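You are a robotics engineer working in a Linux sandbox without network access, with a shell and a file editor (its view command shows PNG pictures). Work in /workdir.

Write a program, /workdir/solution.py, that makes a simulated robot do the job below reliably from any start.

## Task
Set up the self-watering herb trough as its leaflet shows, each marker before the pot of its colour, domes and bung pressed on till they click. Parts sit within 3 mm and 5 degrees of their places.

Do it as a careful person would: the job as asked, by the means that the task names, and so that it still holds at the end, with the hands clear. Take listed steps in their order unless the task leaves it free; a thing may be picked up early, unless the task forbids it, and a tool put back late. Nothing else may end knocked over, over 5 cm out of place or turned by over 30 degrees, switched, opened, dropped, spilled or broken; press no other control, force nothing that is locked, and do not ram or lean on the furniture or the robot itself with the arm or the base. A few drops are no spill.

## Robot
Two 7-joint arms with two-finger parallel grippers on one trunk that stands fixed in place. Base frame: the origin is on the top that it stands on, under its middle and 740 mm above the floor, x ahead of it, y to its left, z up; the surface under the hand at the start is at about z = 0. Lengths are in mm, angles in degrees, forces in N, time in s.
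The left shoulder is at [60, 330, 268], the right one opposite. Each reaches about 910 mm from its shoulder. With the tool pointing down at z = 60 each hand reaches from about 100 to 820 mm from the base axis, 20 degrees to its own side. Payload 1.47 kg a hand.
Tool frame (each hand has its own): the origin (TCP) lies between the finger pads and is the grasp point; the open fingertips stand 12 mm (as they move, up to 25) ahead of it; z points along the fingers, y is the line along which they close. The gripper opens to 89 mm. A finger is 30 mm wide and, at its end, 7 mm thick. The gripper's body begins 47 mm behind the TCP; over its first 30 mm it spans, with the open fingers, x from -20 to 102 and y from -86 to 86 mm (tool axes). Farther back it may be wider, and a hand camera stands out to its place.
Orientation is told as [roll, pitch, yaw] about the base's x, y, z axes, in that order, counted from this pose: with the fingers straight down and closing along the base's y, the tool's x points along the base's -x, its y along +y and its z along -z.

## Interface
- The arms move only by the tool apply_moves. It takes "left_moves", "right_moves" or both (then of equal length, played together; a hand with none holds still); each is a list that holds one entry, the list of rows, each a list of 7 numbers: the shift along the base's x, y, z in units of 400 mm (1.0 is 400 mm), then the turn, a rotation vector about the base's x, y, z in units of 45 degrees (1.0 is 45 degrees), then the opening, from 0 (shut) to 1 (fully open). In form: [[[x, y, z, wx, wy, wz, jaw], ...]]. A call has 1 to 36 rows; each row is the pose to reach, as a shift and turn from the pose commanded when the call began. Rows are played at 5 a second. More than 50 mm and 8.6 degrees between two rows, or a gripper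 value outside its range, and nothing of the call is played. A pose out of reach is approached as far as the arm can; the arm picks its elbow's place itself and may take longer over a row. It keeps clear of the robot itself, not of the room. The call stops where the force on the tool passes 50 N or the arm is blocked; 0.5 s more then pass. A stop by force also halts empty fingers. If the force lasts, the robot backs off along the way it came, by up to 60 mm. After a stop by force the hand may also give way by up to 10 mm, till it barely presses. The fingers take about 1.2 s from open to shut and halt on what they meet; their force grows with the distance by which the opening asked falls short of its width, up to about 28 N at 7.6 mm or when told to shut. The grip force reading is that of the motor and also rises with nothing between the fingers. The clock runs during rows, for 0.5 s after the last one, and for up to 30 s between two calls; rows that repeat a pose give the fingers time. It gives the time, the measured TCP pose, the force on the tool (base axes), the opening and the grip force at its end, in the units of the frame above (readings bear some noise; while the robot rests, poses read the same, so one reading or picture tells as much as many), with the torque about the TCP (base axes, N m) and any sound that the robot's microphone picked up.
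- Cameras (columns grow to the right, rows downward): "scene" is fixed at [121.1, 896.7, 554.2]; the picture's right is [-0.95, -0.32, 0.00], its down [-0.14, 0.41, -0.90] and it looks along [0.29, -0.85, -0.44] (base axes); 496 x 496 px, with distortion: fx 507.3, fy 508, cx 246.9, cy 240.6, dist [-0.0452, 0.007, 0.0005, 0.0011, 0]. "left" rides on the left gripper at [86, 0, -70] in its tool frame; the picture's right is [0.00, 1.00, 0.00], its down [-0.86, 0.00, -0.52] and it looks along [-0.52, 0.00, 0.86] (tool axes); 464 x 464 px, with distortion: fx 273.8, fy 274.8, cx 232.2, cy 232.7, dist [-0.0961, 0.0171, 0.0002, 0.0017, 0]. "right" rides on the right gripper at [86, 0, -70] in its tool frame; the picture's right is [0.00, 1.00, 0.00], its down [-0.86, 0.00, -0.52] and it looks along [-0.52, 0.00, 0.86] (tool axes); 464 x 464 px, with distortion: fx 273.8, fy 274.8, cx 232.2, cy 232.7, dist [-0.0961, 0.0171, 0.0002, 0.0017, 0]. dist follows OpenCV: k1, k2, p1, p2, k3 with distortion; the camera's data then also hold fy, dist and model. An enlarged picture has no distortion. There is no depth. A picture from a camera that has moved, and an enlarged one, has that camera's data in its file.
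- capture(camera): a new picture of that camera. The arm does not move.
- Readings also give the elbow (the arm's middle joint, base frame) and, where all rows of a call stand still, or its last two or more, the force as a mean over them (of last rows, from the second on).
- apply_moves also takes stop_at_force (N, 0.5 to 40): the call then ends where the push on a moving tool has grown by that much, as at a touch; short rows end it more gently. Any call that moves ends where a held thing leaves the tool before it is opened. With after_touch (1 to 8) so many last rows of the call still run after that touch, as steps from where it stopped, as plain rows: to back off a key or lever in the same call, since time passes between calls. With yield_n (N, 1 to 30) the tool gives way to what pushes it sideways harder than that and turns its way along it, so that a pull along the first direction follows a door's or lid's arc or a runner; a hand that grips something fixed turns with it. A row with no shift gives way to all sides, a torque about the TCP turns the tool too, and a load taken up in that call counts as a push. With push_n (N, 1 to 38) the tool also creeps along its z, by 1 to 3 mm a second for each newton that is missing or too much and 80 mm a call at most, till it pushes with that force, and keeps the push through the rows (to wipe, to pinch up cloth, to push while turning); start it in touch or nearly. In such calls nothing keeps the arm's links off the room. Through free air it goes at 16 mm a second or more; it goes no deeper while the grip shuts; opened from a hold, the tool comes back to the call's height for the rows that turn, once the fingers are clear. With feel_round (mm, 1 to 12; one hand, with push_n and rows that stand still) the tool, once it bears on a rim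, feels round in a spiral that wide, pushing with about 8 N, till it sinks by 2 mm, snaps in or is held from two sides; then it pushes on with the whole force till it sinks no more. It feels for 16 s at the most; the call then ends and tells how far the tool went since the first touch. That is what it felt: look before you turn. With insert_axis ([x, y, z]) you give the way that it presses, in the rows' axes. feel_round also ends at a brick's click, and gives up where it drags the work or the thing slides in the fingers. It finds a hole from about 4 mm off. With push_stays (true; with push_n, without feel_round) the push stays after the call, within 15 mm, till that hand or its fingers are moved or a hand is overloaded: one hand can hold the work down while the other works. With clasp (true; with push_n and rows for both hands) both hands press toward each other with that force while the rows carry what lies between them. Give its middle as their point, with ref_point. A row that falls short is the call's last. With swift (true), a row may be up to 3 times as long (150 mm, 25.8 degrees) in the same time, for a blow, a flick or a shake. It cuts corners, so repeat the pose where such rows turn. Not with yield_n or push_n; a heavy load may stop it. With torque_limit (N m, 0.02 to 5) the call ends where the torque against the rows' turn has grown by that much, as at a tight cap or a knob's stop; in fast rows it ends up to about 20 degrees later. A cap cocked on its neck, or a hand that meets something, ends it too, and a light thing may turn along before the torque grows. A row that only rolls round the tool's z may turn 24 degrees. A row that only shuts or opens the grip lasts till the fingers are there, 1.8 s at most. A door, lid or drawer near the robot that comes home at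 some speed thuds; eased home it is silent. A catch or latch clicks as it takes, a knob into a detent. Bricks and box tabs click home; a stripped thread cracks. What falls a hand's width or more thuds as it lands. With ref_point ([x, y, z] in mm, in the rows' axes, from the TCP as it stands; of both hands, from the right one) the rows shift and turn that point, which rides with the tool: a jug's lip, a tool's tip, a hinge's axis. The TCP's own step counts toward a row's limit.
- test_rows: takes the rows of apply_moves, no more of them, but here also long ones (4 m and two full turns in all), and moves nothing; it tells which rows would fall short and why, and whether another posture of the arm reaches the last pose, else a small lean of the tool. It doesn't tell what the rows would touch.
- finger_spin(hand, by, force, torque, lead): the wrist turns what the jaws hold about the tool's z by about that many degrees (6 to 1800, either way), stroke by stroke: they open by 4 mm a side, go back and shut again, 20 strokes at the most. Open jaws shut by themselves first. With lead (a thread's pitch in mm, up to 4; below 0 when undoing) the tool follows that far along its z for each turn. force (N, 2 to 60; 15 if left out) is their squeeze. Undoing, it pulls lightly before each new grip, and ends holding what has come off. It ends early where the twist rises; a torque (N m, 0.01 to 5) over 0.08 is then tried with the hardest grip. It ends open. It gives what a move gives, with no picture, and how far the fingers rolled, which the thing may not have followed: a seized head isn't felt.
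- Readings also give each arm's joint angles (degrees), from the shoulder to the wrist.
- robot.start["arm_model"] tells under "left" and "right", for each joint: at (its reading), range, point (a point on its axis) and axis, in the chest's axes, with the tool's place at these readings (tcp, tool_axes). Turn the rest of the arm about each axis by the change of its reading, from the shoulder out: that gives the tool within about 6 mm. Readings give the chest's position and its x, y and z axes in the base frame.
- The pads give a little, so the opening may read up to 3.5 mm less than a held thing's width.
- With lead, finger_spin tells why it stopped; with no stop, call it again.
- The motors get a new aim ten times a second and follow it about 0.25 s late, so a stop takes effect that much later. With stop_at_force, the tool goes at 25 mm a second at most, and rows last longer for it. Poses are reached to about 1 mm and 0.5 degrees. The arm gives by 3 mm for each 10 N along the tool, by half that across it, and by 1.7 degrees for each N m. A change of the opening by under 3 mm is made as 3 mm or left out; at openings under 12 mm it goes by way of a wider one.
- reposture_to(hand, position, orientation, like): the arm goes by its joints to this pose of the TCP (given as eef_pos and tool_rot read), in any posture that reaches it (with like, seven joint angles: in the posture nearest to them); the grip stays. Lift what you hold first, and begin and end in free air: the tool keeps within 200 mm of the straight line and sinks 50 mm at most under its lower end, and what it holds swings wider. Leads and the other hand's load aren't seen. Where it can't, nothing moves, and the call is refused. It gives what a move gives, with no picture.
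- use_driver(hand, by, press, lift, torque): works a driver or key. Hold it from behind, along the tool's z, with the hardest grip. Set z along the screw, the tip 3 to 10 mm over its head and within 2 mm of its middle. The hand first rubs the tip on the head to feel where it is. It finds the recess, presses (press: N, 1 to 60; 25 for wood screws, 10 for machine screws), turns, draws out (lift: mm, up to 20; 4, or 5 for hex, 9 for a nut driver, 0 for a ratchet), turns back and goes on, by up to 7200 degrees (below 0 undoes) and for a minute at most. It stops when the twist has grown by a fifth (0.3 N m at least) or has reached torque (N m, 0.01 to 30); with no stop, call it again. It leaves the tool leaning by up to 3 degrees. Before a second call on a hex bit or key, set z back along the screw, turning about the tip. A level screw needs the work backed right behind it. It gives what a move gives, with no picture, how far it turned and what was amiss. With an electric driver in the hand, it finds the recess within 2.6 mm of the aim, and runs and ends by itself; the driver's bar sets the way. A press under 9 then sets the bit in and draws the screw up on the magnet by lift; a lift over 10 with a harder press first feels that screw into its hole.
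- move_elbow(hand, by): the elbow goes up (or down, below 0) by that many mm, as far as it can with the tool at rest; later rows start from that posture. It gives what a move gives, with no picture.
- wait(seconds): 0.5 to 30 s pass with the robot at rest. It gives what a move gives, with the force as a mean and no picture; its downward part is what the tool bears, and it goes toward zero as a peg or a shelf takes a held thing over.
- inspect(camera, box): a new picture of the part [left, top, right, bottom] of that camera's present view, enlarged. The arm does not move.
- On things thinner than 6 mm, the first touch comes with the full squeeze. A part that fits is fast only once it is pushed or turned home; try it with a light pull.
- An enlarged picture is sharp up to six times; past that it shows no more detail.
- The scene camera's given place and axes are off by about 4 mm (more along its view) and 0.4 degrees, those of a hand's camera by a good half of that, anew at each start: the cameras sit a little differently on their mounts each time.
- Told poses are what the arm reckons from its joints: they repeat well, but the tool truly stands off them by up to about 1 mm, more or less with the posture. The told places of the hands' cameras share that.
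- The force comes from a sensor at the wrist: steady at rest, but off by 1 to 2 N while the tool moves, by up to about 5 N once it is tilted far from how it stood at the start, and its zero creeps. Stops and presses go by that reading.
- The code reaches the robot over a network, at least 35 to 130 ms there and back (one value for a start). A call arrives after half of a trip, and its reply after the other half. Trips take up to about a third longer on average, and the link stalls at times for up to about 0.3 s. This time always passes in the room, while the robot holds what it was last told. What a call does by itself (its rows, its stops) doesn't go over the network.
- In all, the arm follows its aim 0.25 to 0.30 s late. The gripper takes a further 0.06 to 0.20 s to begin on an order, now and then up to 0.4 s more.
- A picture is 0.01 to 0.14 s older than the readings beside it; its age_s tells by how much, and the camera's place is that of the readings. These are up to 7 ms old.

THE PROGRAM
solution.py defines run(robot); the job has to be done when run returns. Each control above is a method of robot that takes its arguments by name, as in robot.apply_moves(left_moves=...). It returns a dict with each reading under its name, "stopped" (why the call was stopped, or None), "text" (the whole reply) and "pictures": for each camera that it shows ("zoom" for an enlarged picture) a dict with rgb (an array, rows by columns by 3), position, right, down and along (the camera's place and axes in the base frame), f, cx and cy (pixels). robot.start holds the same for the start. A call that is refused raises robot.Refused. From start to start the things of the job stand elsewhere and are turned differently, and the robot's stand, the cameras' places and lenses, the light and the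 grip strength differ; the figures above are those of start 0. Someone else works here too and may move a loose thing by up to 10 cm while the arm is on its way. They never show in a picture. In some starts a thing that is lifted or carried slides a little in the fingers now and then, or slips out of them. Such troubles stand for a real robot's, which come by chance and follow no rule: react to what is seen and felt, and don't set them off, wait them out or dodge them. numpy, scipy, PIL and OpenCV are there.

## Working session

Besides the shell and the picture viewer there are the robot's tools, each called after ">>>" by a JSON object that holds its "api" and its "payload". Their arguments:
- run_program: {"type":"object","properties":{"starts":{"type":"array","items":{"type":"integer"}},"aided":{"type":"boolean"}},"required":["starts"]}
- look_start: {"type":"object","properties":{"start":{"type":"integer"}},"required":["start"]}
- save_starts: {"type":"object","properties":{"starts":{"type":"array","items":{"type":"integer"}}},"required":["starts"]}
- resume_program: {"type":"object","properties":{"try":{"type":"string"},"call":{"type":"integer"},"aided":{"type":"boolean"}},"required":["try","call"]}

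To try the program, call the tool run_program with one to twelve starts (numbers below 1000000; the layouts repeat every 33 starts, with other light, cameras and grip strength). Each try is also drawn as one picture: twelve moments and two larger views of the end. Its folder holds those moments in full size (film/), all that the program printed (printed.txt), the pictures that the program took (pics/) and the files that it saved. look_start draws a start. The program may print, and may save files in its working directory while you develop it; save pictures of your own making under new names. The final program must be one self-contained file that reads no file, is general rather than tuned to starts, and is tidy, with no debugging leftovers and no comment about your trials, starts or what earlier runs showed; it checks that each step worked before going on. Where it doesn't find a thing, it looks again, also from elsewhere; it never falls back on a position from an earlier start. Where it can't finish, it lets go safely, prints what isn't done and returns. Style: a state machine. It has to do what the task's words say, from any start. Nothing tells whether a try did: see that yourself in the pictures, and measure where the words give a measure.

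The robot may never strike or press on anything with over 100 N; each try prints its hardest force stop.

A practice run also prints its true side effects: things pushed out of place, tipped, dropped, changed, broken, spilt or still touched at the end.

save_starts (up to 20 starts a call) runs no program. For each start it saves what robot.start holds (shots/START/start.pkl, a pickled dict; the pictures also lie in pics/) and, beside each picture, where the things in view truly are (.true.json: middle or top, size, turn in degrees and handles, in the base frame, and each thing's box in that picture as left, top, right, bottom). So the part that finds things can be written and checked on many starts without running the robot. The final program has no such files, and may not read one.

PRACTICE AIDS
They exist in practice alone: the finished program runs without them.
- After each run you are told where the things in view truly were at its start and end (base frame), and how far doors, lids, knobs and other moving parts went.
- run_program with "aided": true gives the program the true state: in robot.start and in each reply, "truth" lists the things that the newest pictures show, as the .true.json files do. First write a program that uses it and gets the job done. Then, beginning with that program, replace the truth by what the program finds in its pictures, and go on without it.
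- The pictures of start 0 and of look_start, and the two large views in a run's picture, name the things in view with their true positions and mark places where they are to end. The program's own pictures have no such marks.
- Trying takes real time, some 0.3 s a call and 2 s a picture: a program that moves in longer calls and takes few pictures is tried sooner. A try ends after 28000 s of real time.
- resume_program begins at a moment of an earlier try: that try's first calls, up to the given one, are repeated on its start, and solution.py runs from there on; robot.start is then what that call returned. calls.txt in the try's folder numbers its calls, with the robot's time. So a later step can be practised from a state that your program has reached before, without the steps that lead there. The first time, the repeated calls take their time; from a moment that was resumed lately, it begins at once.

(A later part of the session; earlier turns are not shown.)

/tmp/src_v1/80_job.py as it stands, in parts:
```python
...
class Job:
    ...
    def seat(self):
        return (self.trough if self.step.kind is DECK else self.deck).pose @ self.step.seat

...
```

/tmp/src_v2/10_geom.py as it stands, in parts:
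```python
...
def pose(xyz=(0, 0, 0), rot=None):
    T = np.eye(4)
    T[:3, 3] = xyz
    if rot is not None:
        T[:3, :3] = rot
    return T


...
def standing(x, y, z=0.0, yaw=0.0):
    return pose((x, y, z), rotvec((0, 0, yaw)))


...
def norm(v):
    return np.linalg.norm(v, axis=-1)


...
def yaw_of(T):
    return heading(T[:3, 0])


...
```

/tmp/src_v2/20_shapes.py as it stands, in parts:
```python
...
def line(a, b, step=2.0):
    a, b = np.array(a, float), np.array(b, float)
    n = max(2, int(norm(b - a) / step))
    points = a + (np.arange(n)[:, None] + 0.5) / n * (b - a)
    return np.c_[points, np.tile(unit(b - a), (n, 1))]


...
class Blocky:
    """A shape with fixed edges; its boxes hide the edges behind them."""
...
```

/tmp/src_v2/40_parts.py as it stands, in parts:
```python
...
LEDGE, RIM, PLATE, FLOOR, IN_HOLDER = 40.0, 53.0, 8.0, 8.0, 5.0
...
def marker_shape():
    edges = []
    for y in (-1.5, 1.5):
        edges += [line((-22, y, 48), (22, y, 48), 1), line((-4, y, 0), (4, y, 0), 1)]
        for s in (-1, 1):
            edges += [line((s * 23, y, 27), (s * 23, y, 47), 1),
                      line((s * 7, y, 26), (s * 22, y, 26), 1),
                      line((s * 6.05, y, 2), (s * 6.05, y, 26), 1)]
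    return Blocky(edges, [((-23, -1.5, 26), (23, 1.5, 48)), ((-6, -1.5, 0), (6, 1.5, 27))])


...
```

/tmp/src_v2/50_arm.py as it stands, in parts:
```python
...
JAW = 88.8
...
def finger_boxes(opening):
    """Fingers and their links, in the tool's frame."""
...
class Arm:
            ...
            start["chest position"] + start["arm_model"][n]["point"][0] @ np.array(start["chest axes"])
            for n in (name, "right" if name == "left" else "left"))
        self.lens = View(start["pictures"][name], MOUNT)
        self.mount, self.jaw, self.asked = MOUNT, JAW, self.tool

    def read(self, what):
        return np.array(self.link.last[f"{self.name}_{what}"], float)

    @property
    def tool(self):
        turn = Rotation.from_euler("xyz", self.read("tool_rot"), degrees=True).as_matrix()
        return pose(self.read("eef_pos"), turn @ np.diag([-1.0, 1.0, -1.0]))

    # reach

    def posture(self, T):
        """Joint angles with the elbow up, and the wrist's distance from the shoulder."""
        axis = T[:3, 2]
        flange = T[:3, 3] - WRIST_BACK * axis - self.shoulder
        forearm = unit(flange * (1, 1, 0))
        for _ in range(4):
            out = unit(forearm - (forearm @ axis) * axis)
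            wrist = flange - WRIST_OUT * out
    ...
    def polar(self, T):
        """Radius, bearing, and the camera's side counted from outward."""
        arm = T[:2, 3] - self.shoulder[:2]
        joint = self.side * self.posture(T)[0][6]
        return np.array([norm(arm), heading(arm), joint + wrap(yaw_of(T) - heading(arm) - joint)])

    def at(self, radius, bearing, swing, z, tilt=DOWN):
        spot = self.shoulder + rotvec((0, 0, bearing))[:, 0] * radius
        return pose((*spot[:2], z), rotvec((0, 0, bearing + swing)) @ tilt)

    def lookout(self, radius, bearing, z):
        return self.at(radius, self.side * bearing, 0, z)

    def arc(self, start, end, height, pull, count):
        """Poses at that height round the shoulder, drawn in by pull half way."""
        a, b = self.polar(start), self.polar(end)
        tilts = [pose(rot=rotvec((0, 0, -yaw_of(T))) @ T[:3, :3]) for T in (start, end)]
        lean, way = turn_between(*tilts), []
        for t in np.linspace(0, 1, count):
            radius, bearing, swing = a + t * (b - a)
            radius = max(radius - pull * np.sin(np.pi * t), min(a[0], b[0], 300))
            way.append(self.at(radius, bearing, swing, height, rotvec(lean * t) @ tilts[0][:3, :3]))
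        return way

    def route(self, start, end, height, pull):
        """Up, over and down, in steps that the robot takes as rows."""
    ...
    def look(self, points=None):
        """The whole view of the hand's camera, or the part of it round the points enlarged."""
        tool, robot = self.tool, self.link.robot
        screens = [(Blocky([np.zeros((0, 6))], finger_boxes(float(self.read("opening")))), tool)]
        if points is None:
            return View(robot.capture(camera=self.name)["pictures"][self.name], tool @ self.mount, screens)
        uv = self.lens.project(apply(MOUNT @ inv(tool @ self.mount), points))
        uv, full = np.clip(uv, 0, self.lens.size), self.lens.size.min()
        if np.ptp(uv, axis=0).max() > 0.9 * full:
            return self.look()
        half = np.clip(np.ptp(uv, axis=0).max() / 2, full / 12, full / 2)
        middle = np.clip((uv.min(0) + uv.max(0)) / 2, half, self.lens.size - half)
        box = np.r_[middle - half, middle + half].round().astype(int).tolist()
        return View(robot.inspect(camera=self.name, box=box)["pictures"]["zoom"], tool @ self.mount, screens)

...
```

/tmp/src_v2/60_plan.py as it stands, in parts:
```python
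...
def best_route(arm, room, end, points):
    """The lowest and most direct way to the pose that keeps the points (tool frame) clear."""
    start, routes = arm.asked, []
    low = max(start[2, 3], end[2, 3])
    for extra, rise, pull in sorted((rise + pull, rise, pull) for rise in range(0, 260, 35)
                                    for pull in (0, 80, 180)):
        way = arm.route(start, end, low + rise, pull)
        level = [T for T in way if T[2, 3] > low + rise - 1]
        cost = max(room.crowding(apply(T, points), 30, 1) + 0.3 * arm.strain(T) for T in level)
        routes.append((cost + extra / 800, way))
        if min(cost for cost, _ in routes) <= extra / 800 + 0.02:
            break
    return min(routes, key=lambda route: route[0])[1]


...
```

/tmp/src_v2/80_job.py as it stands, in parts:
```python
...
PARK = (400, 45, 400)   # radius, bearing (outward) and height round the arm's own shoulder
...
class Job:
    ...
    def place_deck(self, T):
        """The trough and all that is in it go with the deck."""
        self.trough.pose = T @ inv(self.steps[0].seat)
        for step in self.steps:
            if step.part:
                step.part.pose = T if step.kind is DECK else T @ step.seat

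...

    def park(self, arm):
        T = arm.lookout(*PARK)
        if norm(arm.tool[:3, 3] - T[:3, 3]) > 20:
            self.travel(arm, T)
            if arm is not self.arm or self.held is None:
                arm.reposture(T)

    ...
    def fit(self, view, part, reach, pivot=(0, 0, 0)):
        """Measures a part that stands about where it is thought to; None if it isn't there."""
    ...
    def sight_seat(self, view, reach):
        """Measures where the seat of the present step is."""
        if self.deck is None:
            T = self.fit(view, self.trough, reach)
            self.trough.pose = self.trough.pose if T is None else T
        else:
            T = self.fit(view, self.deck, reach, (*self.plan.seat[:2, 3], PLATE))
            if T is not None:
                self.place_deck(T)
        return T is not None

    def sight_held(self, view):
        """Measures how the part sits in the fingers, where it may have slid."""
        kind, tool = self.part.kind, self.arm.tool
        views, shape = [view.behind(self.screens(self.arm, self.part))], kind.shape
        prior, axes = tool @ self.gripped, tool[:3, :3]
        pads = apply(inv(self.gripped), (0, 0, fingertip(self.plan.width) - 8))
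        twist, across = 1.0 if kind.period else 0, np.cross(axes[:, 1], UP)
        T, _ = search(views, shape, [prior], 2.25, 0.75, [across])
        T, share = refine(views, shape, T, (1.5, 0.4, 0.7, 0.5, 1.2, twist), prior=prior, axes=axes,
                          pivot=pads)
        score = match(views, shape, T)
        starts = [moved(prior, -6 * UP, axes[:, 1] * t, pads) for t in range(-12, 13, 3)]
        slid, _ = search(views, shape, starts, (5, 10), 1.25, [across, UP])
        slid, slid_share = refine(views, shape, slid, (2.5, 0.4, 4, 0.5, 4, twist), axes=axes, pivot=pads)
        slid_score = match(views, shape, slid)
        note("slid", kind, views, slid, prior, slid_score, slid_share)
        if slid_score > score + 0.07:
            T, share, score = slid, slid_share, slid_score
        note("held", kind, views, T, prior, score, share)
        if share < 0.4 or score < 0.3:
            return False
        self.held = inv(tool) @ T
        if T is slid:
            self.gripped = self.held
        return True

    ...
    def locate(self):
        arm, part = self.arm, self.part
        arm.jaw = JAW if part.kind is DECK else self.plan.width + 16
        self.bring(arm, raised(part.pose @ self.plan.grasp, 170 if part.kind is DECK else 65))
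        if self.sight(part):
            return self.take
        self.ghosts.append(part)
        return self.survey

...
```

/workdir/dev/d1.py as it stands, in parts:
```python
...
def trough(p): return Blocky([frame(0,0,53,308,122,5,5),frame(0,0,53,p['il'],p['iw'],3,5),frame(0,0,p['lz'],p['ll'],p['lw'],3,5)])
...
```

View /tmp/a.png

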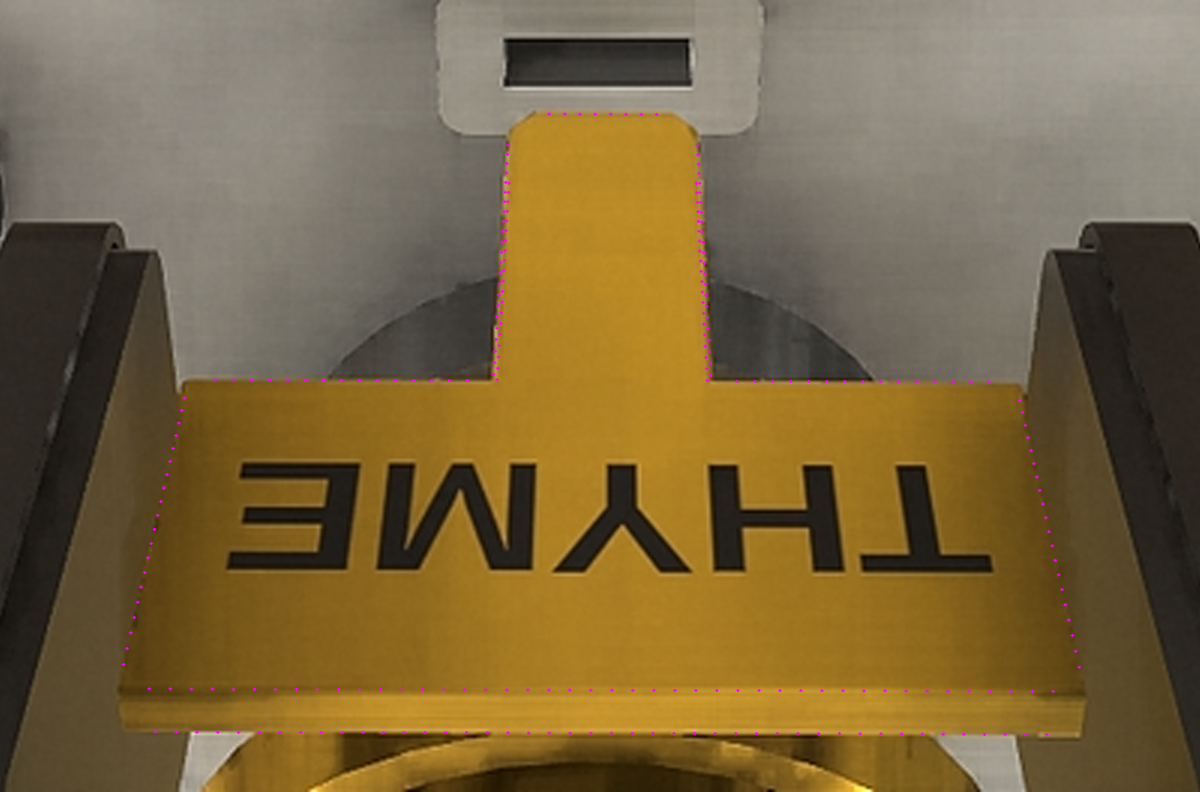

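```bash
cd /workdir; python - <<'E'
import re
def sub(f,a,b):
    s=open(f).read(); assert s.count(a)==1,(f,a,s.count(a)); open(f,'w').write(s.replace(a,b))
sub('src/40_parts.py','''    edges = []
    for y in (-1.5, 1.5):
        edges += [line((-22, y, 48), (22, y, 48), 1), line((-4, y, 0), (4, y, 0), 1)]
        for s in (-1, 1):
            edges += [line((s * 23, y, 27), (s * 23, y, 47), 1),
                      line((s * 7, y, 26), (s * 22, y, 26), 1),
                      line((s * 6.05, y, 2), (s * 6.05, y, 26), 1)]
    return Blocky(edges, [((-23, -1.5, 26), (23, 1.5, 48)), ((-6, -1.5, 0), (6, 1.5, 27))])
''','''    edges = []
    for y in (-1.4, 1.4):
        edges += [line((-22, y, 47.8), (22, y, 47.8), 1), line((-4, y, 0.6), (4, y, 0.6), 1)]
        for s in (-1, 1):
            edges += [line((s * 22.9, y, 27), (s * 22.9, y, 47), 1),
                      line((s * 7, y, 26.15), (s * 22, y, 26.15), 1),
                      line((s * 6, y, 3), (s * 6, y, 26), 1)]
    return Blocky(edges, [((-22.9, -1.4, 26.15), (22.9, 1.4, 47.8)), ((-6, -1.4, 0.6), (6, 1.4, 27))])
''')
sub('src/50_arm.py','finger_boxes(float(self.read("opening")))), tool)]','finger_boxes(self.read("opening") - 2)), tool)]')
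sub('src/50_arm.py','''        """Poses at that height round the shoulder, drawn in by pull half way."""
        a, b = self.polar(start), self.polar(end)''','''        """Poses round the shoulder, none below that height, drawn in by pull half way."""
        a, b = (np.r_[self.polar(T), max(T[2, 3], height)] for T in (start, end))''')
sub('src/50_arm.py','radius, bearing, swing = a + t * (b - a)','radius, bearing, swing, z = a + t * (b - a)')
sub('src/50_arm.py','self.at(radius, bearing, swing, height, rotvec','self.at(radius, bearing, swing, z, rotvec')
sub('src/60_plan.py','''    low = max(start[2, 3], end[2, 3])
    for extra, rise, pull in sorted((rise + pull, rise, pull) for rise in range(0, 260, 35)
                                    for pull in (0, 80, 180)):
        way = arm.route(start, end, low + rise, pull)
        level = [T for T in way if T[2, 3] > low + rise - 1]
''','''    low = min(start[2, 3], end[2, 3])
    for extra, rise, pull in sorted((rise + pull, rise, pull) for rise in range(0, 320, 35)
                                    for pull in (0, 80, 180)):
        way = arm.route(start, end, low + rise, pull)
        level = [T for T in way if T[2, 3] > low + rise - 1]
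''')
sub('src/80_job.py','''    def park(self, arm):
        T = arm.lookout(*PARK)
        if norm(arm.tool[:3, 3] - T[:3, 3]) > 20:''','''    def park(self, arm):
        T = arm.lookout(*PARK)
        if norm(arm.tool[:3, 3] - T[:3, 3]) > 20 or arm.leaning:''')
sub('src/80_job.py','''        arm, part = self.arm, self.part
        arm.jaw = JAW if''','''        arm, part = self.arm, self.part
        if arm.leaning:
            self.park(arm)
        arm.jaw = JAW if''')
sub('src/50_arm.py','''    # reach
''','''    @property
    def leaning(self):
        """Whether the elbow has strayed to one side."""
        return abs(self.read("joint angles")[2]) > 35

    # reach
''')
sub('src/80_job.py','''        if self.deck is None:
            T = self.fit(view, self.trough, reach)
            self.trough.pose = self.trough.pose if T is None else T
        else:
            T = self.fit(view, self.deck, reach, (*self.plan.seat[:2, 3], PLATE))
''','''        self.place_deck(standing(*self.trough.pose[:2, 3], LEDGE, yaw_of(self.trough.pose)))
        if self.deck is None:
            T = self.fit(view, self.trough, reach)
            self.trough.pose = self.trough.pose if T is None else T
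        else:
            T = self.fit(view, self.deck, reach, (*self.plan.seat[:2, 3], PLATE))
''')
sub('src/80_job.py','(1.5, 0.4, 0.7, 0.5, 1.2, twist)','(1.0, 0.4, 0.5, 0.5, 1.2, twist)')
E
python dev/heldtest.py 'runs/015*' '(2,)' marker; dev/build.sh 1 0
```

```text
2
marker  29 fit [ 0.03 -0.21 -1.04] [0.48 0.42 0.35] prior [-0.27 -0.21 -1.19] [0.44 0.43 0.33] ok 1.0 slid 0.0
```

>>> {"api": "run_program", "payload": {"starts": [101,103,104,105,106,108,110,111,112,113,114,115], "aided": true}}

```text
start 101: the program ran to its end; ended at 677 s after 368 calls; force stops 0; side effects: none; picture: runs/016_start101/film.png
truly, at the start (base frame, mm): stoneware trough middle [196.0, -81.0, 27.0], turned -106.0 degrees; trough deck middle [396.0, -72.0, 10.0], turned -88.0 degrees; wick stick middle [295.0, 311.0, 39.0], turned -63.0 degrees; basil seedling pot middle [559.0, 258.0, 38.0], turned 119.0 degrees; basil marker middle [321.0, -508.0, 29.0], turned -71.0 degrees; wick stick middle [318.0, 267.0, 39.0], turned -63.0 degrees; mint marker middle [269.0, -356.0, 29.0], turned -71.0 degrees; wick stick middle [341.0, 222.0, 39.0], turned -63.0 degrees; thyme seedling pot middle [467.0, 203.0, 38.0], turned 3.0 degrees; thyme marker middle [295.0, -432.0, 29.0], turned -71.0 degrees; level float middle [364.0, 178.0, 48.0], turned -63.0 degrees; seedling dome middle [54.0, -560.0, 32.0], turned -65.0 degrees; seedling dome middle [422.0, -270.0, 32.0], turned -5.0 degrees; seedling dome middle [527.0, -470.0, 32.0], turned -71.0 degrees; filler bung middle [472.0, -380.0, 11.0], turned 57.0 degrees; wick block middle [329.0, 244.0, 11.0], turned -63.0 degrees
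truly, at the end (base frame, mm): stoneware trough middle [196.0, -82.0, 27.0], turned -106.0 degrees; trough deck middle [197.0, -82.0, 50.0], turned -106.0 degrees; wick stick middle [237.0, 13.0, 42.0], turned -109.0 degrees; basil seedling pot middle [239.0, 12.0, 86.0], turned 73.0 degrees; basil marker middle [186.0, 27.0, 72.0], turned 74.0 degrees; wick stick middle [217.0, -63.0, 42.0], turned -123.0 degrees; mint seedling pot middle [216.0, -64.0, 86.0], turned -115.0 degrees; mint marker middle [163.0, -47.0, 72.0], turned 74.0 degrees; wick stick middle [196.0, -138.0, 42.0], turned -78.0 degrees; thyme seedling pot middle [195.0, -138.0, 86.0], turned -57.0 degrees; thyme marker middle [144.0, -123.0, 72.0], turned 74.0 degrees; level float middle [191.0, -203.0, 51.0], turned -78.0 degrees; seedling dome middle [239.0, 12.0, 128.0], turned 84.0 degrees; seedling dome middle [216.0, -64.0, 128.0], turned 39.0 degrees; seedling dome middle [195.0, -138.0, 128.0], turned 4.0 degrees; filler bung middle [145.0, -188.0, 51.0], turned 72.0 degrees
The herb trough is set up.
|de take>back_off back_off>survey |de feel |wi |wi |wi |fl |bu |bpo |mpo |tpo |mma |bma feel |tma |do [fell short] |do [fell short] |do [fell short] choose>finish real 675

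start 103: the program ran to its end; ended at 558 s after 326 calls; force stops 0; side effects: none; picture: runs/016_start103/film.png
truly, at the start (base frame, mm): stoneware trough middle [246.0, -204.0, 27.0], turned 92.0 degrees; trough deck middle [433.0, -237.0, 10.0], turned -104.0 degrees; wick stick middle [216.0, 140.0, 39.0], turned -61.0 degrees; basil seedling pot middle [560.0, 140.0, 38.0], turned -53.0 degrees; basil marker middle [256.0, -633.0, 29.0], turned -99.0 degrees; wick stick middle [240.0, 96.0, 39.0], turned -61.0 degrees; mint seedling pot middle [393.0, 9.0, 38.0], turned 158.0 degrees; mint marker middle [282.0, -475.0, 29.0], turned -99.0 degrees; wick stick middle [264.0, 52.0, 39.0], turned -61.0 degrees; thyme seedling pot middle [405.0, 176.0, 38.0], turned -170.0 degrees; thyme marker middle [269.0, -554.0, 29.0], turned -99.0 degrees; level float middle [289.0, 8.0, 48.0], turned -61.0 degrees; seedling dome middle [143.0, -559.0, 32.0], turned 56.0 degrees; seedling dome middle [370.0, -601.0, 32.0], turned -117.0 degrees; seedling dome middle [556.0, -590.0, 32.0], turned 177.0 degrees; filler bung middle [430.0, -511.0, 11.0], turned 160.0 degrees
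truly, at the end (base frame, mm): stoneware trough middle [246.0, -204.0, 27.0], turned 92.0 degrees; trough deck middle [247.0, -203.0, 50.0], turned -88.0 degrees; wick stick middle [257.0, -101.0, 42.0], turned -74.0 degrees; basil seedling pot middle [258.0, -101.0, 86.0], turned -95.0 degrees; basil marker middle [205.0, -102.0, 72.0], turned 92.0 degrees; wick stick middle [263.0, -257.0, 42.0], turned -104.0 degrees; mint seedling pot middle [261.0, -178.0, 86.0], turned 175.0 degrees; mint marker middle [206.0, -181.0, 72.0], turned 92.0 degrees; wick stick middle [260.0, -179.0, 42.0], turned -104.0 degrees; thyme seedling pot middle [263.0, -257.0, 86.0], turned -168.0 degrees; thyme marker middle [209.0, -259.0, 72.0], turned -88.0 degrees; level float middle [278.0, -320.0, 51.0], turned -119.0 degrees; seedling dome middle [258.0, -101.0, 128.0], turned 178.0 degrees; seedling dome middle [261.0, -178.0, 128.0], turned -41.0 degrees; seedling dome middle [263.0, -257.0, 128.0], turned -136.0 degrees; filler bung middle [230.0, -320.0, 51.0], turned 177.0 degrees
The herb trough is set up.
|de |wi |wi |wi |fl |bu [fell short] |bpo |mpo |tpo |tma |mma |bma |do [fell short] |do |do choose>finish real 560

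start 104: the program ran to its end; ended at 628 s after 345 calls; force stops 0; side effects: none; picture: runs/016_start104/film.png
truly, at the start (base frame, mm): stoneware trough middle [177.0, -54.0, 27.0], turned 89.0 degrees; trough deck middle [453.0, -140.0, 10.0], turned -85.0 degrees; wick stick middle [345.0, 276.0, 39.0], turned -87.0 degrees; basil seedling pot middle [397.0, 377.0, 38.0], turned -173.0 degrees; basil marker middle [159.0, -468.0, 29.0], turned -111.0 degrees; wick stick middle [347.0, 226.0, 39.0], turned -87.0 degrees; mint seedling pot middle [250.0, 281.0, 38.0], turned -61.0 degrees; mint marker middle [218.0, -319.0, 29.0], turned -111.0 degrees; wick stick middle [350.0, 176.0, 39.0], turned -87.0 degrees; thyme seedling pot middle [548.0, 240.0, 38.0], turned -73.0 degrees; thyme marker middle [188.0, -394.0, 29.0], turned -111.0 degrees; level float middle [352.0, 126.0, 48.0], turned -87.0 degrees; seedling dome middle [527.0, -378.0, 32.0], turned -63.0 degrees; seedling dome middle [344.0, -580.0, 32.0], turned 102.0 degrees; seedling dome middle [324.0, -266.0, 32.0], turned -32.0 degrees; filler bung middle [297.0, -392.0, 11.0], turned -112.0 degrees
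truly, at the end (base frame, mm): stoneware trough middle [177.0, -54.0, 27.0], turned 89.0 degrees; trough deck middle [178.0, -54.0, 50.0], turned -91.0 degrees; wick stick middle [194.0, 48.0, 42.0], turned -148.0 degrees; basil seedling pot middle [195.0, 48.0, 86.0], turned 111.0 degrees; basil marker middle [141.0, 49.0, 72.0], turned 89.0 degrees; wick stick middle [192.0, -30.0, 42.0], turned -162.0 degrees; mint seedling pot middle [193.0, -29.0, 86.0], turned -125.0 degrees; mint marker middle [139.0, -30.0, 72.0], turned -91.0 degrees; wick stick middle [191.0, -108.0, 42.0], turned -118.0 degrees; thyme seedling pot middle [192.0, -108.0, 86.0], turned 92.0 degrees; thyme marker middle [137.0, -107.0, 72.0], turned 89.0 degrees; level float middle [202.0, -172.0, 51.0], turned -103.0 degrees; seedling dome middle [192.0, -108.0, 128.0], turned -4.0 degrees; seedling dome middle [193.0, -29.0, 128.0], turned -154.0 degrees; seedling dome middle [195.0, 48.0, 128.0], turned 26.0 degrees; filler bung middle [155.0, -170.0, 51.0], turned -84.0 degrees
The herb trough is set up.
|de |wi |wi |wi |fl |bu [fell short] |bpo |mpo |tpo |mma |bma |tma slide5/2 |do [fell short] |do [fell short] |do choose>finish real 627

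start 105: the program ran to its end; ended at 178 s after 83 calls; force stops 0; side effects: none; picture: runs/016_start105/film.png
truly, at the start (base frame, mm): stoneware trough middle [109.0, -169.0, 27.0], turned 13.0 degrees; trough deck middle [368.0, -119.0, 10.0], turned -101.0 degrees; wick stick middle [169.0, 198.0, 39.0], turned -74.0 degrees; basil seedling pot middle [359.0, 100.0, 38.0], turned -51.0 degrees; basil marker middle [199.0, -555.0, 29.0], turned -96.0 degrees; wick stick middle [183.0, 150.0, 39.0], turned -74.0 degrees; mint seedling pot middle [375.0, 342.0, 38.0], turned 154.0 degrees; mint marker middle [216.0, -396.0, 29.0], turned -96.0 degrees; wick stick middle [197.0, 102.0, 39.0], turned -74.0 degrees; thyme seedling pot middle [379.0, 237.0, 38.0], turned -111.0 degrees; thyme marker middle [208.0, -475.0, 29.0], turned -96.0 degrees; level float middle [211.0, 54.0, 48.0], turned -74.0 degrees; seedling dome middle [199.0, -715.0, 32.0], turned -23.0 degrees; seedling dome middle [331.0, -493.0, 32.0], turned -140.0 degrees; seedling dome middle [398.0, -673.0, 32.0], turned 166.0 degrees; filler bung middle [313.0, -351.0, 11.0], turned -128.0 degrees
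truly, at the end (base frame, mm): stoneware trough middle [107.0, -179.0, 27.0], turned 13.0 degrees; trough deck middle [120.0, -167.0, 62.0], turned -164.0 degrees; wick stick middle [169.0, 198.0, 39.0], turned -74.0 degrees; basil seedling pot middle [359.0, 100.0, 38.0], turned -51.0 degrees; basil marker middle [199.0, -555.0, 29.0], turned -96.0 degrees; wick stick middle [183.0, 150.0, 39.0], turned -74.0 degrees; mint seedling pot middle [375.0, 342.0, 38.0], turned 154.0 degrees; mint marker middle [216.0, -396.0, 29.0], turned -96.0 degrees; wick stick middle [197.0, 102.0, 39.0], turned -74.0 degrees; thyme seedling pot middle [379.0, 237.0, 38.0], turned -111.0 degrees; thyme marker middle [208.0, -475.0, 29.0], turned -96.0 degrees; level float middle [211.0, 54.0, 48.0], turned -74.0 degrees; seedling dome middle [199.0, -715.0, 32.0], turned -23.0 degrees; seedling dome middle [331.0, -493.0, 32.0], turned -140.0 degrees; seedling dome middle [398.0, -673.0, 32.0], turned 166.0 degrees; filler bung middle [313.0, -351.0, 11.0], turned -128.0 degrees
Not done: deck, wick, wick, wick, float, bung, basil pot, mint pot, thyme pot, basil marker, mint marker, thyme marker, dome, dome, dome
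|de feel insert>check_grip check_grip>carry feel insert>check_grip check_grip>carry slide7/1 aim>check_grip check_grip>carry slide8/1 aim>check_grip check_grip>carry slide8/1 aim>check_grip check_grip>finish [stopped in row 7 (right hand): the held thing left the tool;] real 200

start 106: the program ran to its end; ended at 812 s after 414 calls; force stops 0; side effects: none; picture: runs/016_start106/film.png
truly, at the start (base frame, mm): stoneware trough middle [162.0, 23.0, 27.0], turned -82.0 degrees; trough deck middle [416.0, -37.0, 10.0], turned -88.0 degrees; wick stick middle [196.0, 426.0, 39.0], turned -69.0 degrees; basil seedling pot middle [535.0, 441.0, 38.0], turned 15.0 degrees; basil marker middle [238.0, -390.0, 29.0], turned -82.0 degrees; wick stick middle [214.0, 380.0, 39.0], turned -69.0 degrees; mint seedling pot middle [369.0, 413.0, 38.0], turned -69.0 degrees; mint marker middle [215.0, -231.0, 29.0], turned -82.0 degrees; wick stick middle [232.0, 333.0, 39.0], turned -69.0 degrees; thyme seedling pot middle [373.0, 233.0, 38.0], turned 128.0 degrees; thyme marker middle [226.0, -310.0, 29.0], turned -82.0 degrees; level float middle [250.0, 287.0, 48.0], turned -69.0 degrees; seedling dome middle [467.0, -294.0, 32.0], turned -140.0 degrees; seedling dome middle [365.0, -302.0, 32.0], turned -10.0 degrees; seedling dome middle [88.0, -212.0, 32.0], turned -87.0 degrees; filler bung middle [313.0, 37.0, 11.0], turned 168.0 degrees
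truly, at the end (base frame, mm): stoneware trough middle [163.0, 23.0, 27.0], turned -81.0 degrees; trough deck middle [163.0, 24.0, 50.0], turned -81.0 degrees; basil seedling pot middle [162.0, 127.0, 86.0], turned -66.0 degrees; basil marker middle [106.0, 119.0, 72.0], turned 99.0 degrees; mint seedling pot middle [174.0, 49.0, 86.0], turned -150.0 degrees; mint marker middle [120.0, 42.0, 72.0], turned -77.0 degrees; thyme seedling pot middle [186.0, -27.0, 86.0], turned 77.0 degrees; thyme marker middle [132.0, -35.0, 72.0], turned 99.0 degrees; level float middle [208.0, -89.0, 51.0], turned -119.0 degrees; seedling dome middle [174.0, 49.0, 128.0], turned -73.0 degrees; seedling dome middle [162.0, 127.0, 128.0], turned 73.0 degrees; seedling dome middle [186.0, -27.0, 128.0], turned -93.0 degrees; filler bung middle [160.0, -94.0, 51.0], turned 117.0 degrees
The herb trough is set up.
|de |wi |wi feel insert>check_grip check_grip>carry |wi feel insert>check_grip check_grip>carry feel verify>choose |wi |fl |bu feel [fell short] |bpo |mpo |tpo |mma [fell short] [fell short] take>check_grip check_grip>carry [fell short] aim>survey survey>carry |tma |bma |do [fell short] |do |do choose>finish real 818

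start 108: the program ran to its end; ended at 436 s after 247 calls; force stops 0; side effects: none; picture: runs/016_start108/film.png
truly, at the start (base frame, mm): stoneware trough middle [256.0, 88.0, 27.0], turned -113.0 degrees; trough deck middle [465.0, 53.0, 10.0], turned -97.0 degrees; wick stick middle [205.0, 476.0, 39.0], turned -88.0 degrees; basil seedling pot middle [262.0, 585.0, 38.0], turned -115.0 degrees; basil marker middle [237.0, -366.0, 29.0], turned -98.0 degrees; wick stick middle [207.0, 426.0, 39.0], turned -88.0 degrees; mint seedling pot middle [476.0, 326.0, 38.0], turned -166.0 degrees; mint marker middle [259.0, -207.0, 29.0], turned -98.0 degrees; wick stick middle [208.0, 376.0, 39.0], turned -88.0 degrees; thyme seedling pot middle [308.0, 355.0, 38.0], turned -90.0 degrees; thyme marker middle [248.0, -287.0, 29.0], turned -98.0 degrees; level float middle [210.0, 326.0, 48.0], turned -88.0 degrees; seedling dome middle [394.0, -274.0, 32.0], turned -107.0 degrees; seedling dome middle [441.0, -160.0, 32.0], turned -45.0 degrees; seedling dome middle [521.0, -271.0, 32.0], turned -36.0 degrees; filler bung middle [114.0, -161.0, 11.0], turned 96.0 degrees
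truly, at the end (base frame, mm): stoneware trough middle [256.0, 88.0, 27.0], turned -113.0 degrees; trough deck middle [257.0, 89.0, 50.0], turned -113.0 degrees; wick stick middle [309.0, 178.0, 42.0], turned -171.0 degrees; basil seedling pot middle [310.0, 177.0, 86.0], turned 161.0 degrees; basil marker middle [236.0, -366.0, 29.0], turned -98.0 degrees; wick stick middle [279.0, 106.0, 42.0], turned 175.0 degrees; mint seedling pot middle [279.0, 105.0, 86.0], turned 109.0 degrees; mint marker middle [259.0, -207.0, 29.0], turned -98.0 degrees; wick stick middle [249.0, 34.0, 42.0], turned -156.0 degrees; thyme seedling pot middle [250.0, 33.0, 86.0], turned -178.0 degrees; thyme marker middle [248.0, -287.0, 29.0], turned -98.0 degrees; level float middle [236.0, -30.0, 51.0], turned -155.0 degrees; seedling dome middle [394.0, -274.0, 32.0], turned -107.0 degrees; seedling dome middle [441.0, -160.0, 32.0], turned -45.0 degrees; seedling dome middle [521.0, -271.0, 32.0], turned -36.0 degrees; filler bung middle [193.0, -10.0, 51.0], turned 13.0 degrees
Not done: basil marker, mint marker, thyme marker, dome, dome, dome
|de |wi |wi |wi |fl |bu [fell short] |bpo |mpo slide5/0 |tpo |bma [fell short] [fell short] aim>check_grip check_grip>carry [fell short] [fell short] aim>check_grip check_grip>carry [fell short] [fell short] aim>check_grip check_grip>carry [fell short] [fell short] aim>check_grip check_grip>carry [fell short] [fell short] aim>check_grip check_grip>finish real 408

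start 110: the program ran to its end; ended at 626 s after 343 calls; force stops 0; side effects: none; picture: runs/016_start110/film.png
truly, at the start (base frame, mm): stoneware trough middle [300.0, 52.0, 27.0], turned -91.0 degrees; trough deck middle [468.0, 138.0, 10.0], turned -93.0 degrees; wick stick middle [287.0, 490.0, 39.0], turned -84.0 degrees; basil seedling pot middle [155.0, 485.0, 38.0], turned 49.0 degrees; basil marker middle [234.0, -354.0, 29.0], turned -86.0 degrees; wick stick middle [292.0, 440.0, 39.0], turned -84.0 degrees; mint seedling pot middle [515.0, 421.0, 38.0], turned 73.0 degrees; mint marker middle [223.0, -195.0, 29.0], turned -86.0 degrees; wick stick middle [297.0, 390.0, 39.0], turned -84.0 degrees; thyme seedling pot middle [409.0, 376.0, 38.0], turned 63.0 degrees; thyme marker middle [229.0, -274.0, 29.0], turned -86.0 degrees; level float middle [302.0, 341.0, 48.0], turned -84.0 degrees; seedling dome middle [330.0, -397.0, 32.0], turned 114.0 degrees; seedling dome middle [117.0, -93.0, 32.0], turned 2.0 degrees; seedling dome middle [380.0, -280.0, 32.0], turned 1.0 degrees; filler bung middle [484.0, -229.0, 11.0], turned -76.0 degrees
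truly, at the end (base frame, mm): stoneware trough middle [300.0, 52.0, 27.0], turned -91.0 degrees; trough deck middle [300.0, 52.0, 50.0], turned -91.0 degrees; wick stick middle [313.0, -3.0, 42.0], turned -160.0 degrees; basil seedling pot middle [316.0, 154.0, 86.0], turned -42.0 degrees; basil marker middle [259.0, 154.0, 72.0], turned 89.0 degrees; wick stick middle [316.0, 154.0, 42.0], turned -128.0 degrees; mint seedling pot middle [315.0, 76.0, 86.0], turned -3.0 degrees; mint marker middle [260.0, 77.0, 72.0], turned 89.0 degrees; wick stick middle [315.0, 76.0, 42.0], turned 169.0 degrees; thyme seedling pot middle [314.0, -2.0, 86.0], turned 3.0 degrees; thyme marker middle [260.0, -1.0, 72.0], turned 89.0 degrees; level float middle [325.0, -67.0, 51.0], turned -145.0 degrees; seedling dome middle [315.0, 76.0, 128.0], turned -173.0 degrees; seedling dome middle [316.0, 154.0, 128.0], turned 46.0 degrees; seedling dome middle [314.0, -2.0, 128.0], turned 45.0 degrees; filler bung middle [277.0, -64.0, 51.0], turned -91.0 degrees
The herb trough is set up.
|de |wi |wi |wi |fl |bu [fell short] |bpo |mpo |tpo |bma feel |tma |mma |do [fell short] |do [fell short] |do choose>finish real 628

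start 111: the program ran to its end; ended at 793 s after 423 calls; force stops 0; side effects: none; picture: runs/016_start111/film.png
truly, at the start (base frame, mm): stoneware trough middle [265.0, 163.0, 27.0], turned -63.0 degrees; trough deck middle [480.0, 175.0, 10.0], turned -90.0 degrees; wick stick middle [346.0, 524.0, 39.0], turned -86.0 degrees; wick stick middle [350.0, 474.0, 39.0], turned -86.0 degrees; mint seedling pot middle [451.0, 548.0, 38.0], turned -18.0 degrees; mint marker middle [263.0, -107.0, 29.0], turned -94.0 degrees; wick stick middle [354.0, 425.0, 39.0], turned -86.0 degrees; thyme seedling pot middle [445.0, 422.0, 38.0], turned 58.0 degrees; thyme marker middle [258.0, -187.0, 29.0], turned -94.0 degrees; level float middle [357.0, 375.0, 48.0], turned -86.0 degrees; seedling dome middle [358.0, -91.0, 32.0], turned -101.0 degrees; seedling dome middle [164.0, -148.0, 32.0], turned 27.0 degrees; seedling dome middle [454.0, -65.0, 32.0], turned -99.0 degrees; filler bung middle [155.0, -42.0, 11.0], turned 115.0 degrees; wick block middle [352.0, 449.0, 11.0], turned -86.0 degrees; herb trough leaflet middle [646.0, 175.0, 133.0], turned -90.0 degrees
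truly, at the end (base frame, mm): stoneware trough middle [265.0, 163.0, 27.0], turned -63.0 degrees; trough deck middle [266.0, 164.0, 50.0], turned -63.0 degrees; basil seedling pot middle [232.0, 260.0, 86.0], turned -171.0 degrees; basil marker middle [182.0, 235.0, 72.0], turned -63.0 degrees; mint seedling pot middle [268.0, 191.0, 86.0], turned -81.0 degrees; mint marker middle [220.0, 166.0, 72.0], turned 117.0 degrees; thyme seedling pot middle [303.0, 122.0, 86.0], turned -4.0 degrees; thyme marker middle [253.0, 96.0, 72.0], turned 117.0 degrees; level float middle [343.0, 71.0, 51.0], turned -147.0 degrees; seedling dome middle [232.0, 260.0, 128.0], turned -59.0 degrees; seedling dome middle [303.0, 122.0, 128.0], turned 25.0 degrees; seedling dome middle [268.0, 191.0, 128.0], turned -88.0 degrees; filler bung middle [300.0, 51.0, 51.0], turned 67.0 degrees; wick block middle [352.0, 450.0, 11.0], turned -86.0 degrees; lacewing loft middle [321.0, -815.0, 42.0], turned -90.0 degrees; long divider middle [245.0, -815.0, 30.0], turned -90.0 degrees
The herb trough is set up.
|de |wi |wi |wi |fl |bu feel [fell short] |bpo |mpo |tpo |bma [fell short] [fell short] take>back_off back_off>survey |bma [fell short] aim>survey survey>carry |tma |mma |do [fell short] |do take>back_off back_off>survey |do [fell short] |do [fell short] choose>finish real 788

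start 112: the program ran to its end; ended at 666 s after 347 calls; force stops 0; side effects: none; picture: runs/016_start112/film.png
truly, at the start (base frame, mm): stoneware trough middle [279.0, -32.0, 27.0], turned -105.0 degrees; trough deck middle [484.0, -30.0, 10.0], turned -91.0 degrees; wick stick middle [287.0, 397.0, 39.0], turned -84.0 degrees; basil seedling pot middle [433.0, 283.0, 38.0], turned -79.0 degrees; basil marker middle [210.0, -416.0, 29.0], turned -89.0 degrees; wick stick middle [292.0, 348.0, 39.0], turned -84.0 degrees; mint seedling pot middle [471.0, 378.0, 38.0], turned -84.0 degrees; mint marker middle [207.0, -256.0, 29.0], turned -89.0 degrees; wick stick middle [298.0, 298.0, 39.0], turned -84.0 degrees; thyme seedling pot middle [133.0, 198.0, 38.0], turned 24.0 degrees; thyme marker middle [208.0, -336.0, 29.0], turned -89.0 degrees; level float middle [303.0, 248.0, 48.0], turned -84.0 degrees; seedling dome middle [343.0, -295.0, 32.0], turned 22.0 degrees; seedling dome middle [423.0, -545.0, 32.0], turned 6.0 degrees; seedling dome middle [398.0, -396.0, 32.0], turned 72.0 degrees; filler bung middle [540.0, -347.0, 11.0], turned -55.0 degrees
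truly, at the end (base frame, mm): stoneware trough middle [279.0, -32.0, 27.0], turned -105.0 degrees; trough deck middle [279.0, -33.0, 50.0], turned -105.0 degrees; wick stick middle [319.0, 63.0, 42.0], turned -143.0 degrees; basil seedling pot middle [319.0, 63.0, 86.0], turned -140.0 degrees; basil marker middle [265.0, 77.0, 72.0], turned 75.0 degrees; wick stick middle [299.0, -13.0, 42.0], turned -144.0 degrees; mint seedling pot middle [299.0, -14.0, 86.0], turned -158.0 degrees; mint marker middle [248.0, 1.0, 72.0], turned 75.0 degrees; wick stick middle [279.0, -88.0, 42.0], turned -99.0 degrees; thyme seedling pot middle [279.0, -89.0, 86.0], turned 9.0 degrees; thyme marker middle [228.0, -75.0, 72.0], turned 75.0 degrees; level float middle [275.0, -153.0, 51.0], turned -129.0 degrees; seedling dome middle [319.0, 63.0, 128.0], turned 82.0 degrees; seedling dome middle [279.0, -89.0, 128.0], turned 81.0 degrees; seedling dome middle [299.0, -14.0, 128.0], turned 146.0 degrees; filler bung middle [229.0, -139.0, 51.0], turned -71.0 degrees
The herb trough is set up.
|de |wi |wi |wi |fl |bu [fell short] |bpo |mpo |tpo |tma |bma feel |mma |do [fell short] |do |do [fell short] choose>finish real 640

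start 113: the program ran to its end; ended at 572 s after 330 calls; force stops 0; side effects: none; picture: runs/016_start113/film.png
truly, at the start (base frame, mm): stoneware trough middle [272.0, -195.0, 27.0], turned -78.0 degrees; trough deck middle [463.0, -199.0, 10.0], turned -88.0 degrees; wick stick middle [278.0, 218.0, 39.0], turned -99.0 degrees; basil seedling pot middle [367.0, 57.0, 38.0], turned -107.0 degrees; basil marker middle [194.0, -577.0, 29.0], turned -99.0 degrees; wick stick middle [271.0, 169.0, 39.0], turned -99.0 degrees; mint seedling pot middle [482.0, 107.0, 38.0], turned -30.0 degrees; mint marker middle [220.0, -419.0, 29.0], turned -99.0 degrees; wick stick middle [263.0, 119.0, 39.0], turned -99.0 degrees; thyme seedling pot middle [429.0, 252.0, 38.0], turned -156.0 degrees; thyme marker middle [207.0, -498.0, 29.0], turned -99.0 degrees; level float middle [255.0, 70.0, 48.0], turned -99.0 degrees; seedling dome middle [428.0, -405.0, 32.0], turned -106.0 degrees; seedling dome middle [628.0, -458.0, 32.0], turned 121.0 degrees; seedling dome middle [451.0, -618.0, 32.0], turned 23.0 degrees; filler bung middle [343.0, -437.0, 11.0], turned -92.0 degrees
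truly, at the end (base frame, mm): stoneware trough middle [272.0, -195.0, 27.0], turned -78.0 degrees; trough deck middle [273.0, -195.0, 50.0], turned -79.0 degrees; basil seedling pot middle [267.0, -92.0, 86.0], turned -110.0 degrees; basil marker middle [212.0, -104.0, 72.0], turned 101.0 degrees; mint seedling pot middle [282.0, -169.0, 86.0], turned -3.0 degrees; mint marker middle [231.0, -180.0, 72.0], turned -79.0 degrees; thyme seedling pot middle [298.0, -246.0, 86.0], turned 155.0 degrees; thyme marker middle [246.0, -256.0, 72.0], turned -79.0 degrees; level float middle [323.0, -305.0, 51.0], turned -147.0 degrees; seedling dome middle [267.0, -92.0, 128.0], turned -48.0 degrees; seedling dome middle [298.0, -246.0, 128.0], turned -138.0 degrees; seedling dome middle [282.0, -169.0, 128.0], turned 95.0 degrees; filler bung middle [276.0, -313.0, 51.0], turned -66.0 degrees; label block middle [208.0, -498.0, 9.0], turned -99.0 degrees
The herb trough is set up.
|de feel |wi |wi |wi |fl |bu [fell short] |bpo |mpo |tpo |mma |tma feel |bma |do [fell short] |do [fell short] |do [fell short] choose>finish real 578

start 114: the program ran to its end; ended at 488 s after 278 calls; force stops 0; side effects: none; picture: runs/016_start114/film.png
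truly, at the start (base frame, mm): stoneware trough middle [262.0, 132.0, 27.0], turned -85.0 degrees; trough deck middle [430.0, 125.0, 10.0], turned -90.0 degrees; wick stick middle [301.0, 514.0, 39.0], turned -69.0 degrees; basil seedling pot middle [211.0, 559.0, 38.0], turned 164.0 degrees; basil marker middle [205.0, -247.0, 29.0], turned -92.0 degrees; wick stick middle [318.0, 468.0, 39.0], turned -69.0 degrees; mint seedling pot middle [451.0, 333.0, 38.0], turned -90.0 degrees; mint marker middle [211.0, -87.0, 29.0], turned -92.0 degrees; wick stick middle [336.0, 421.0, 39.0], turned -69.0 degrees; thyme seedling pot middle [73.0, 132.0, 38.0], turned -76.0 degrees; thyme marker middle [208.0, -167.0, 29.0], turned -92.0 degrees; level float middle [354.0, 374.0, 48.0], turned -69.0 degrees; seedling dome middle [52.0, -184.0, 32.0], turned -125.0 degrees; seedling dome middle [538.0, -243.0, 32.0], turned 174.0 degrees; seedling dome middle [382.0, -287.0, 32.0], turned -159.0 degrees; filler bung middle [151.0, -39.0, 11.0], turned 171.0 degrees
truly, at the end (base frame, mm): stoneware trough middle [263.0, 131.0, 27.0], turned -85.0 degrees; trough deck middle [264.0, 130.0, 50.0], turned -85.0 degrees; wick stick middle [276.0, 156.0, 42.0], turned -140.0 degrees; basil seedling pot middle [269.0, 232.0, 86.0], turned 79.0 degrees; basil marker middle [207.0, -247.0, 29.0], turned -92.0 degrees; wick stick middle [268.0, 234.0, 42.0], turned -123.0 degrees; mint seedling pot middle [277.0, 155.0, 86.0], turned 80.0 degrees; mint marker middle [212.0, -87.0, 29.0], turned -92.0 degrees; wick stick middle [283.0, 78.0, 42.0], turned -94.0 degrees; thyme seedling pot middle [284.0, 77.0, 86.0], turned -55.0 degrees; thyme marker middle [208.0, -167.0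, 29.0], turned -92.0 degrees; level float middle [302.0, 16.0, 51.0], turned -139.0 degrees; seedling dome middle [52.0, -184.0, 32.0], turned -125.0 degrees; seedling dome middle [538.0, -243.0, 32.0], turned 174.0 degrees; seedling dome middle [382.0, -287.0, 32.0], turned -159.0 degrees; filler bung middle [254.0, 13.0, 51.0], turned 161.0 degrees
Not done: basil marker, mint marker, thyme marker, dome, dome, dome
incomplete |de |wi |wi |wi |fl |bu feel [fell short] |bpo |mpo |tpo |bma insert>check_grip check_grip>carry insert>check_grip check_grip>carry insert>check_grip check_grip>carry insert>check_grip check_grip>carry insert>check_grip check_grip>finish real 474

start 115: the program ran to its end; ended at 1055 s after 582 calls; force stops 0; side effects: none; picture: runs/016_start115/film.png
truly, at the start (base frame, mm): stoneware trough middle [241.0, -231.0, 27.0], turned 109.0 degrees; trough deck middle [474.0, -224.0, 10.0], turned -89.0 degrees; wick stick middle [229.0, 124.0, 39.0], turned -77.0 degrees; basil seedling pot middle [438.0, 133.0, 38.0], turned -101.0 degrees; basil marker middle [198.0, -617.0, 29.0], turned -62.0 degrees; wick stick middle [240.0, 76.0, 39.0], turned -77.0 degrees; mint seedling pot middle [256.0, 229.0, 38.0], turned 95.0 degrees; mint marker middle [124.0, -475.0, 29.0], turned -62.0 degrees; wick stick middle [252.0, 27.0, 39.0], turned -77.0 degrees; thyme seedling pot middle [453.0, -9.0, 38.0], turned 23.0 degrees; thyme marker middle [161.0, -546.0, 29.0], turned -62.0 degrees; level float middle [264.0, -22.0, 48.0], turned -77.0 degrees; seedling dome middle [315.0, -454.0, 32.0], turned -149.0 degrees; seedling dome middle [492.0, -503.0, 32.0], turned 58.0 degrees; seedling dome middle [489.0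, -671.0, 32.0], turned 93.0 degrees; filler bung middle [605.0, -568.0, 11.0], turned 175.0 degrees
truly, at the end (base frame, mm): stoneware trough middle [242.0, -231.0, 27.0], turned 109.0 degrees; trough deck middle [241.0, -232.0, 50.0], turned -71.0 degrees; basil seedling pot middle [222.0, -130.0, 86.0], turned -98.0 degrees; basil marker middle [171.0, -147.0, 72.0], turned -71.0 degrees; wick stick middle [247.0, -205.0, 42.0], turned -84.0 degrees; mint seedling pot middle [374.0, -248.0, 29.0], turned 14.0 degrees; mint marker middle [196.0, -222.0, 72.0], turned 109.0 degrees; thyme seedling pot middle [272.0, -279.0, 86.0], turned -57.0 degrees; thyme marker middle [219.0, -296.0, 72.0], turned 109.0 degrees; level float middle [305.0, -335.0, 51.0], turned -150.0 degrees; seedling dome middle [222.0, -130.0, 128.0], turned -71.0 degrees; seedling dome middle [246.0, -204.0, 80.0], turned 109.0 degrees; seedling dome middle [248.0, -204.0, 115.0], turned 173.0 degrees; filler bung middle [258.0, -348.0, 51.0], turned -121.0 degrees; label block middle [161.0, -546.0, 9.0], turned -62.0 degrees
Not done: dome, dome
|de feel |wi |wi |wi |fl |bu [fell short] |bpo |mpo |tpo |mma(c4) feel |tma |bma slide7/1 |do [fell short] |do verify>survey incomplete incomplete |do verify>survey incomplete incomplete choose>survey incomplete incomplete choose>survey incomplete incomplete choose>survey incomplete incomplete choose>finish real 917
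```

```bash
cd /workdir; cat > dev/sec.sh <<'E'
#!/bin/bash
# usage: sec.sh run regex [maxlines]  - prints the log sections whose header matches
awk -v p="$2" '/^==/{on=($0~p)} on' /workdir/runs/$1/log.txt | grep -v '^   slid' | sed -E 's/ +/ /g; s/\[ /[/g; s/the force on the tool changed by as much as was asked.*/touch/' | cut -c1-${4:-230} | head -${3:-60}
E
chmod +x dev/sec.sh; dev/sec.sh 016_start115 'mint pot|mint marker' 40; ls runs/016_start115 | grep -v ov_
```

```text
== mint pot t=292.3 left cost 0.84 w 60 lean 10 polar [225. -27. -3.] [568. -70. 44.] q [-40. -14. -4. 103. -1. 91. 1.]
 sight pot #46 at [256.1 228.2 0.3] d [-0. 0.1 0.3] [-0.1 -0. -0. ] sc 0.82 sh 0.78 TRUE err [0.1 -0.7 0.3] tilt 0.1/0
 l 302.4 n2 {'stop_at_force': 8} err [0.3 -0.1 -0.2] [0. 0. 0.1] F [-1.6 0.2 0. ] op 76.0 0.1
 held pot #47 at [254.7 228.7 70.4] d [-0.3 0. 0. ] [0. 0.2 0. ] sc 0.66 sh 0.69 TRUE err [-0.1 -0.3 0.4] tilt 0.2/0
 sight deck #48 at [242.6 -230.6 39.7] d [0.9 -0.8 -0.3] [-0.1 0.1 0.4] sc 0.87 sh 0.90 TRUE err [0.6 -0.6 -0.3] tilt 0.2/0
 held pot #49 at [247.6 -202.6 133.8] d [-0.2 0.1 0.1] [0.1 0.2 0. ] sc 0.57 sh 0.73 TRUE err [0.7 0.3 0.8] tilt 0.3/0
 held pot #50 at [248.5 -203.6 82.8] d [-0.2 -0. 0.2] [0. 0.3 0. ] sc 0.59 sh 0.72 TRUE err [0.7 -0.5 0.8] tilt 0.4/0
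 l 318.7 n16 {'stop_at_force': 11} err [-0.2 -0.8 5.2] [0.1 0.3 -0.1] F [-3. 1.8 8.5] op 58.7 27.6
 in [-0.4 -0.7 1.2]
 sight pot #51 at [247.5 -203.9 48.6] d [-0.6 -0.6 1. ] [0.1 0.1 0. ] sc 0.69 sh 0.75 TRUE err [-0.4 0.1 0.6] tilt 0.2/0
 off [-0.5 -0.7 1. ]
== mint marker t=364.7 right cost 4.13 w 46 lean 15 polar [157. -69. -84.] [181. 38. -19.] q [-11. -56. 25. 166. 22. 69. 36.]
 sight marker #58 at [124.9 -474.8 4.3] d [2.8 -0.6 -0.7] [0.5 -1.2 0.9] sc 0.97 sh 0.99 TRUE err [0.4 0. -0.7] tilt 1.3/1
 r 376.6 n1 {'stop_at_force': 8} err [-0.1 0.4 0.3] [-0.1 -0.2 -0.1] F [-0.4 0.3 0.3] op 62.3 0.1
 held marker #59 at [124.1 -475.1 73.6] d [0.3 0.2 -0.2] [0.2 -0.4 0.3] sc 0.95 sh 1.00 TRUE err [-0. -0.2 -1.4] tilt 0.5/1
 sight deck #60 at [241.6 -230.3 39.2] d [-1. -0.4 -0.8] [-0. 0.1 0.1] sc 0.97 sh 0.84 TRUE err [-0.4 -0.3 -0.8] tilt 0.1/0
 held marker #61 at [196.3 -219.9 134. ] d [-0.2 -0.1 -0.1] [-0.1 0.6 0. ] sc 0.94 sh 0.99 TRUE err [-0.8 -0. -1. ] tilt 0.3/0
 held marker #62 at [195.5 -221.4 67.1] d [-0.6 -0.2 -0.1] [-0.2 1.1 0.2] sc 0.77 sh 0.90 TRUE err [-0.1 -0.3 -0.9] tilt 0.9/1
 sight deck #63 at [241.8 -228.1 40. ] d [0.3 2.1 -0. ] [-0. -0. 0.] sc 0.88 sh 0.83 TRUE err [-0.2 1.9 -0. ] tilt 0.0/0
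 r 397.1 n10 {'stop_at_force': 11} err [0.9 -0.4 15. ] [-0.1 -0. -0.1] F [-0.1 -0.1 0.7] op 46.0 27.6 stopped in row 7 (right hand): touch
 in [0.9 -0.5 11. ]
 r 402.4 n1 {'push_n': 10, 'feel_round': 3, 'insert_axis': [0, 0, -1]} err [-2.5 -1.6 -12. ] [-0.2 0.8 0.4] F [-0.2 0.3 0.4] op 46.0 27.1 the right tool went since the first touch: [-2.5, -2.3, -12.1] stopped in row 3 (right hand)
 in [-2.3 -2.3 -0.9]
 sight marker #64 at [194.4 -220.2 47.2] d [-1.9 -1.9 -0.8] [0.3 0.1 -0.1] sc 0.86 sh 0.94 TRUE err [-0.6 -0.3 -0.8] tilt 0.3/0
 off [-1.8 -2.1 -0.8]
calls.txt
film
film.png
log.pkl
log.txt
moves.pkl
pics
printed.txt
solution.py
```

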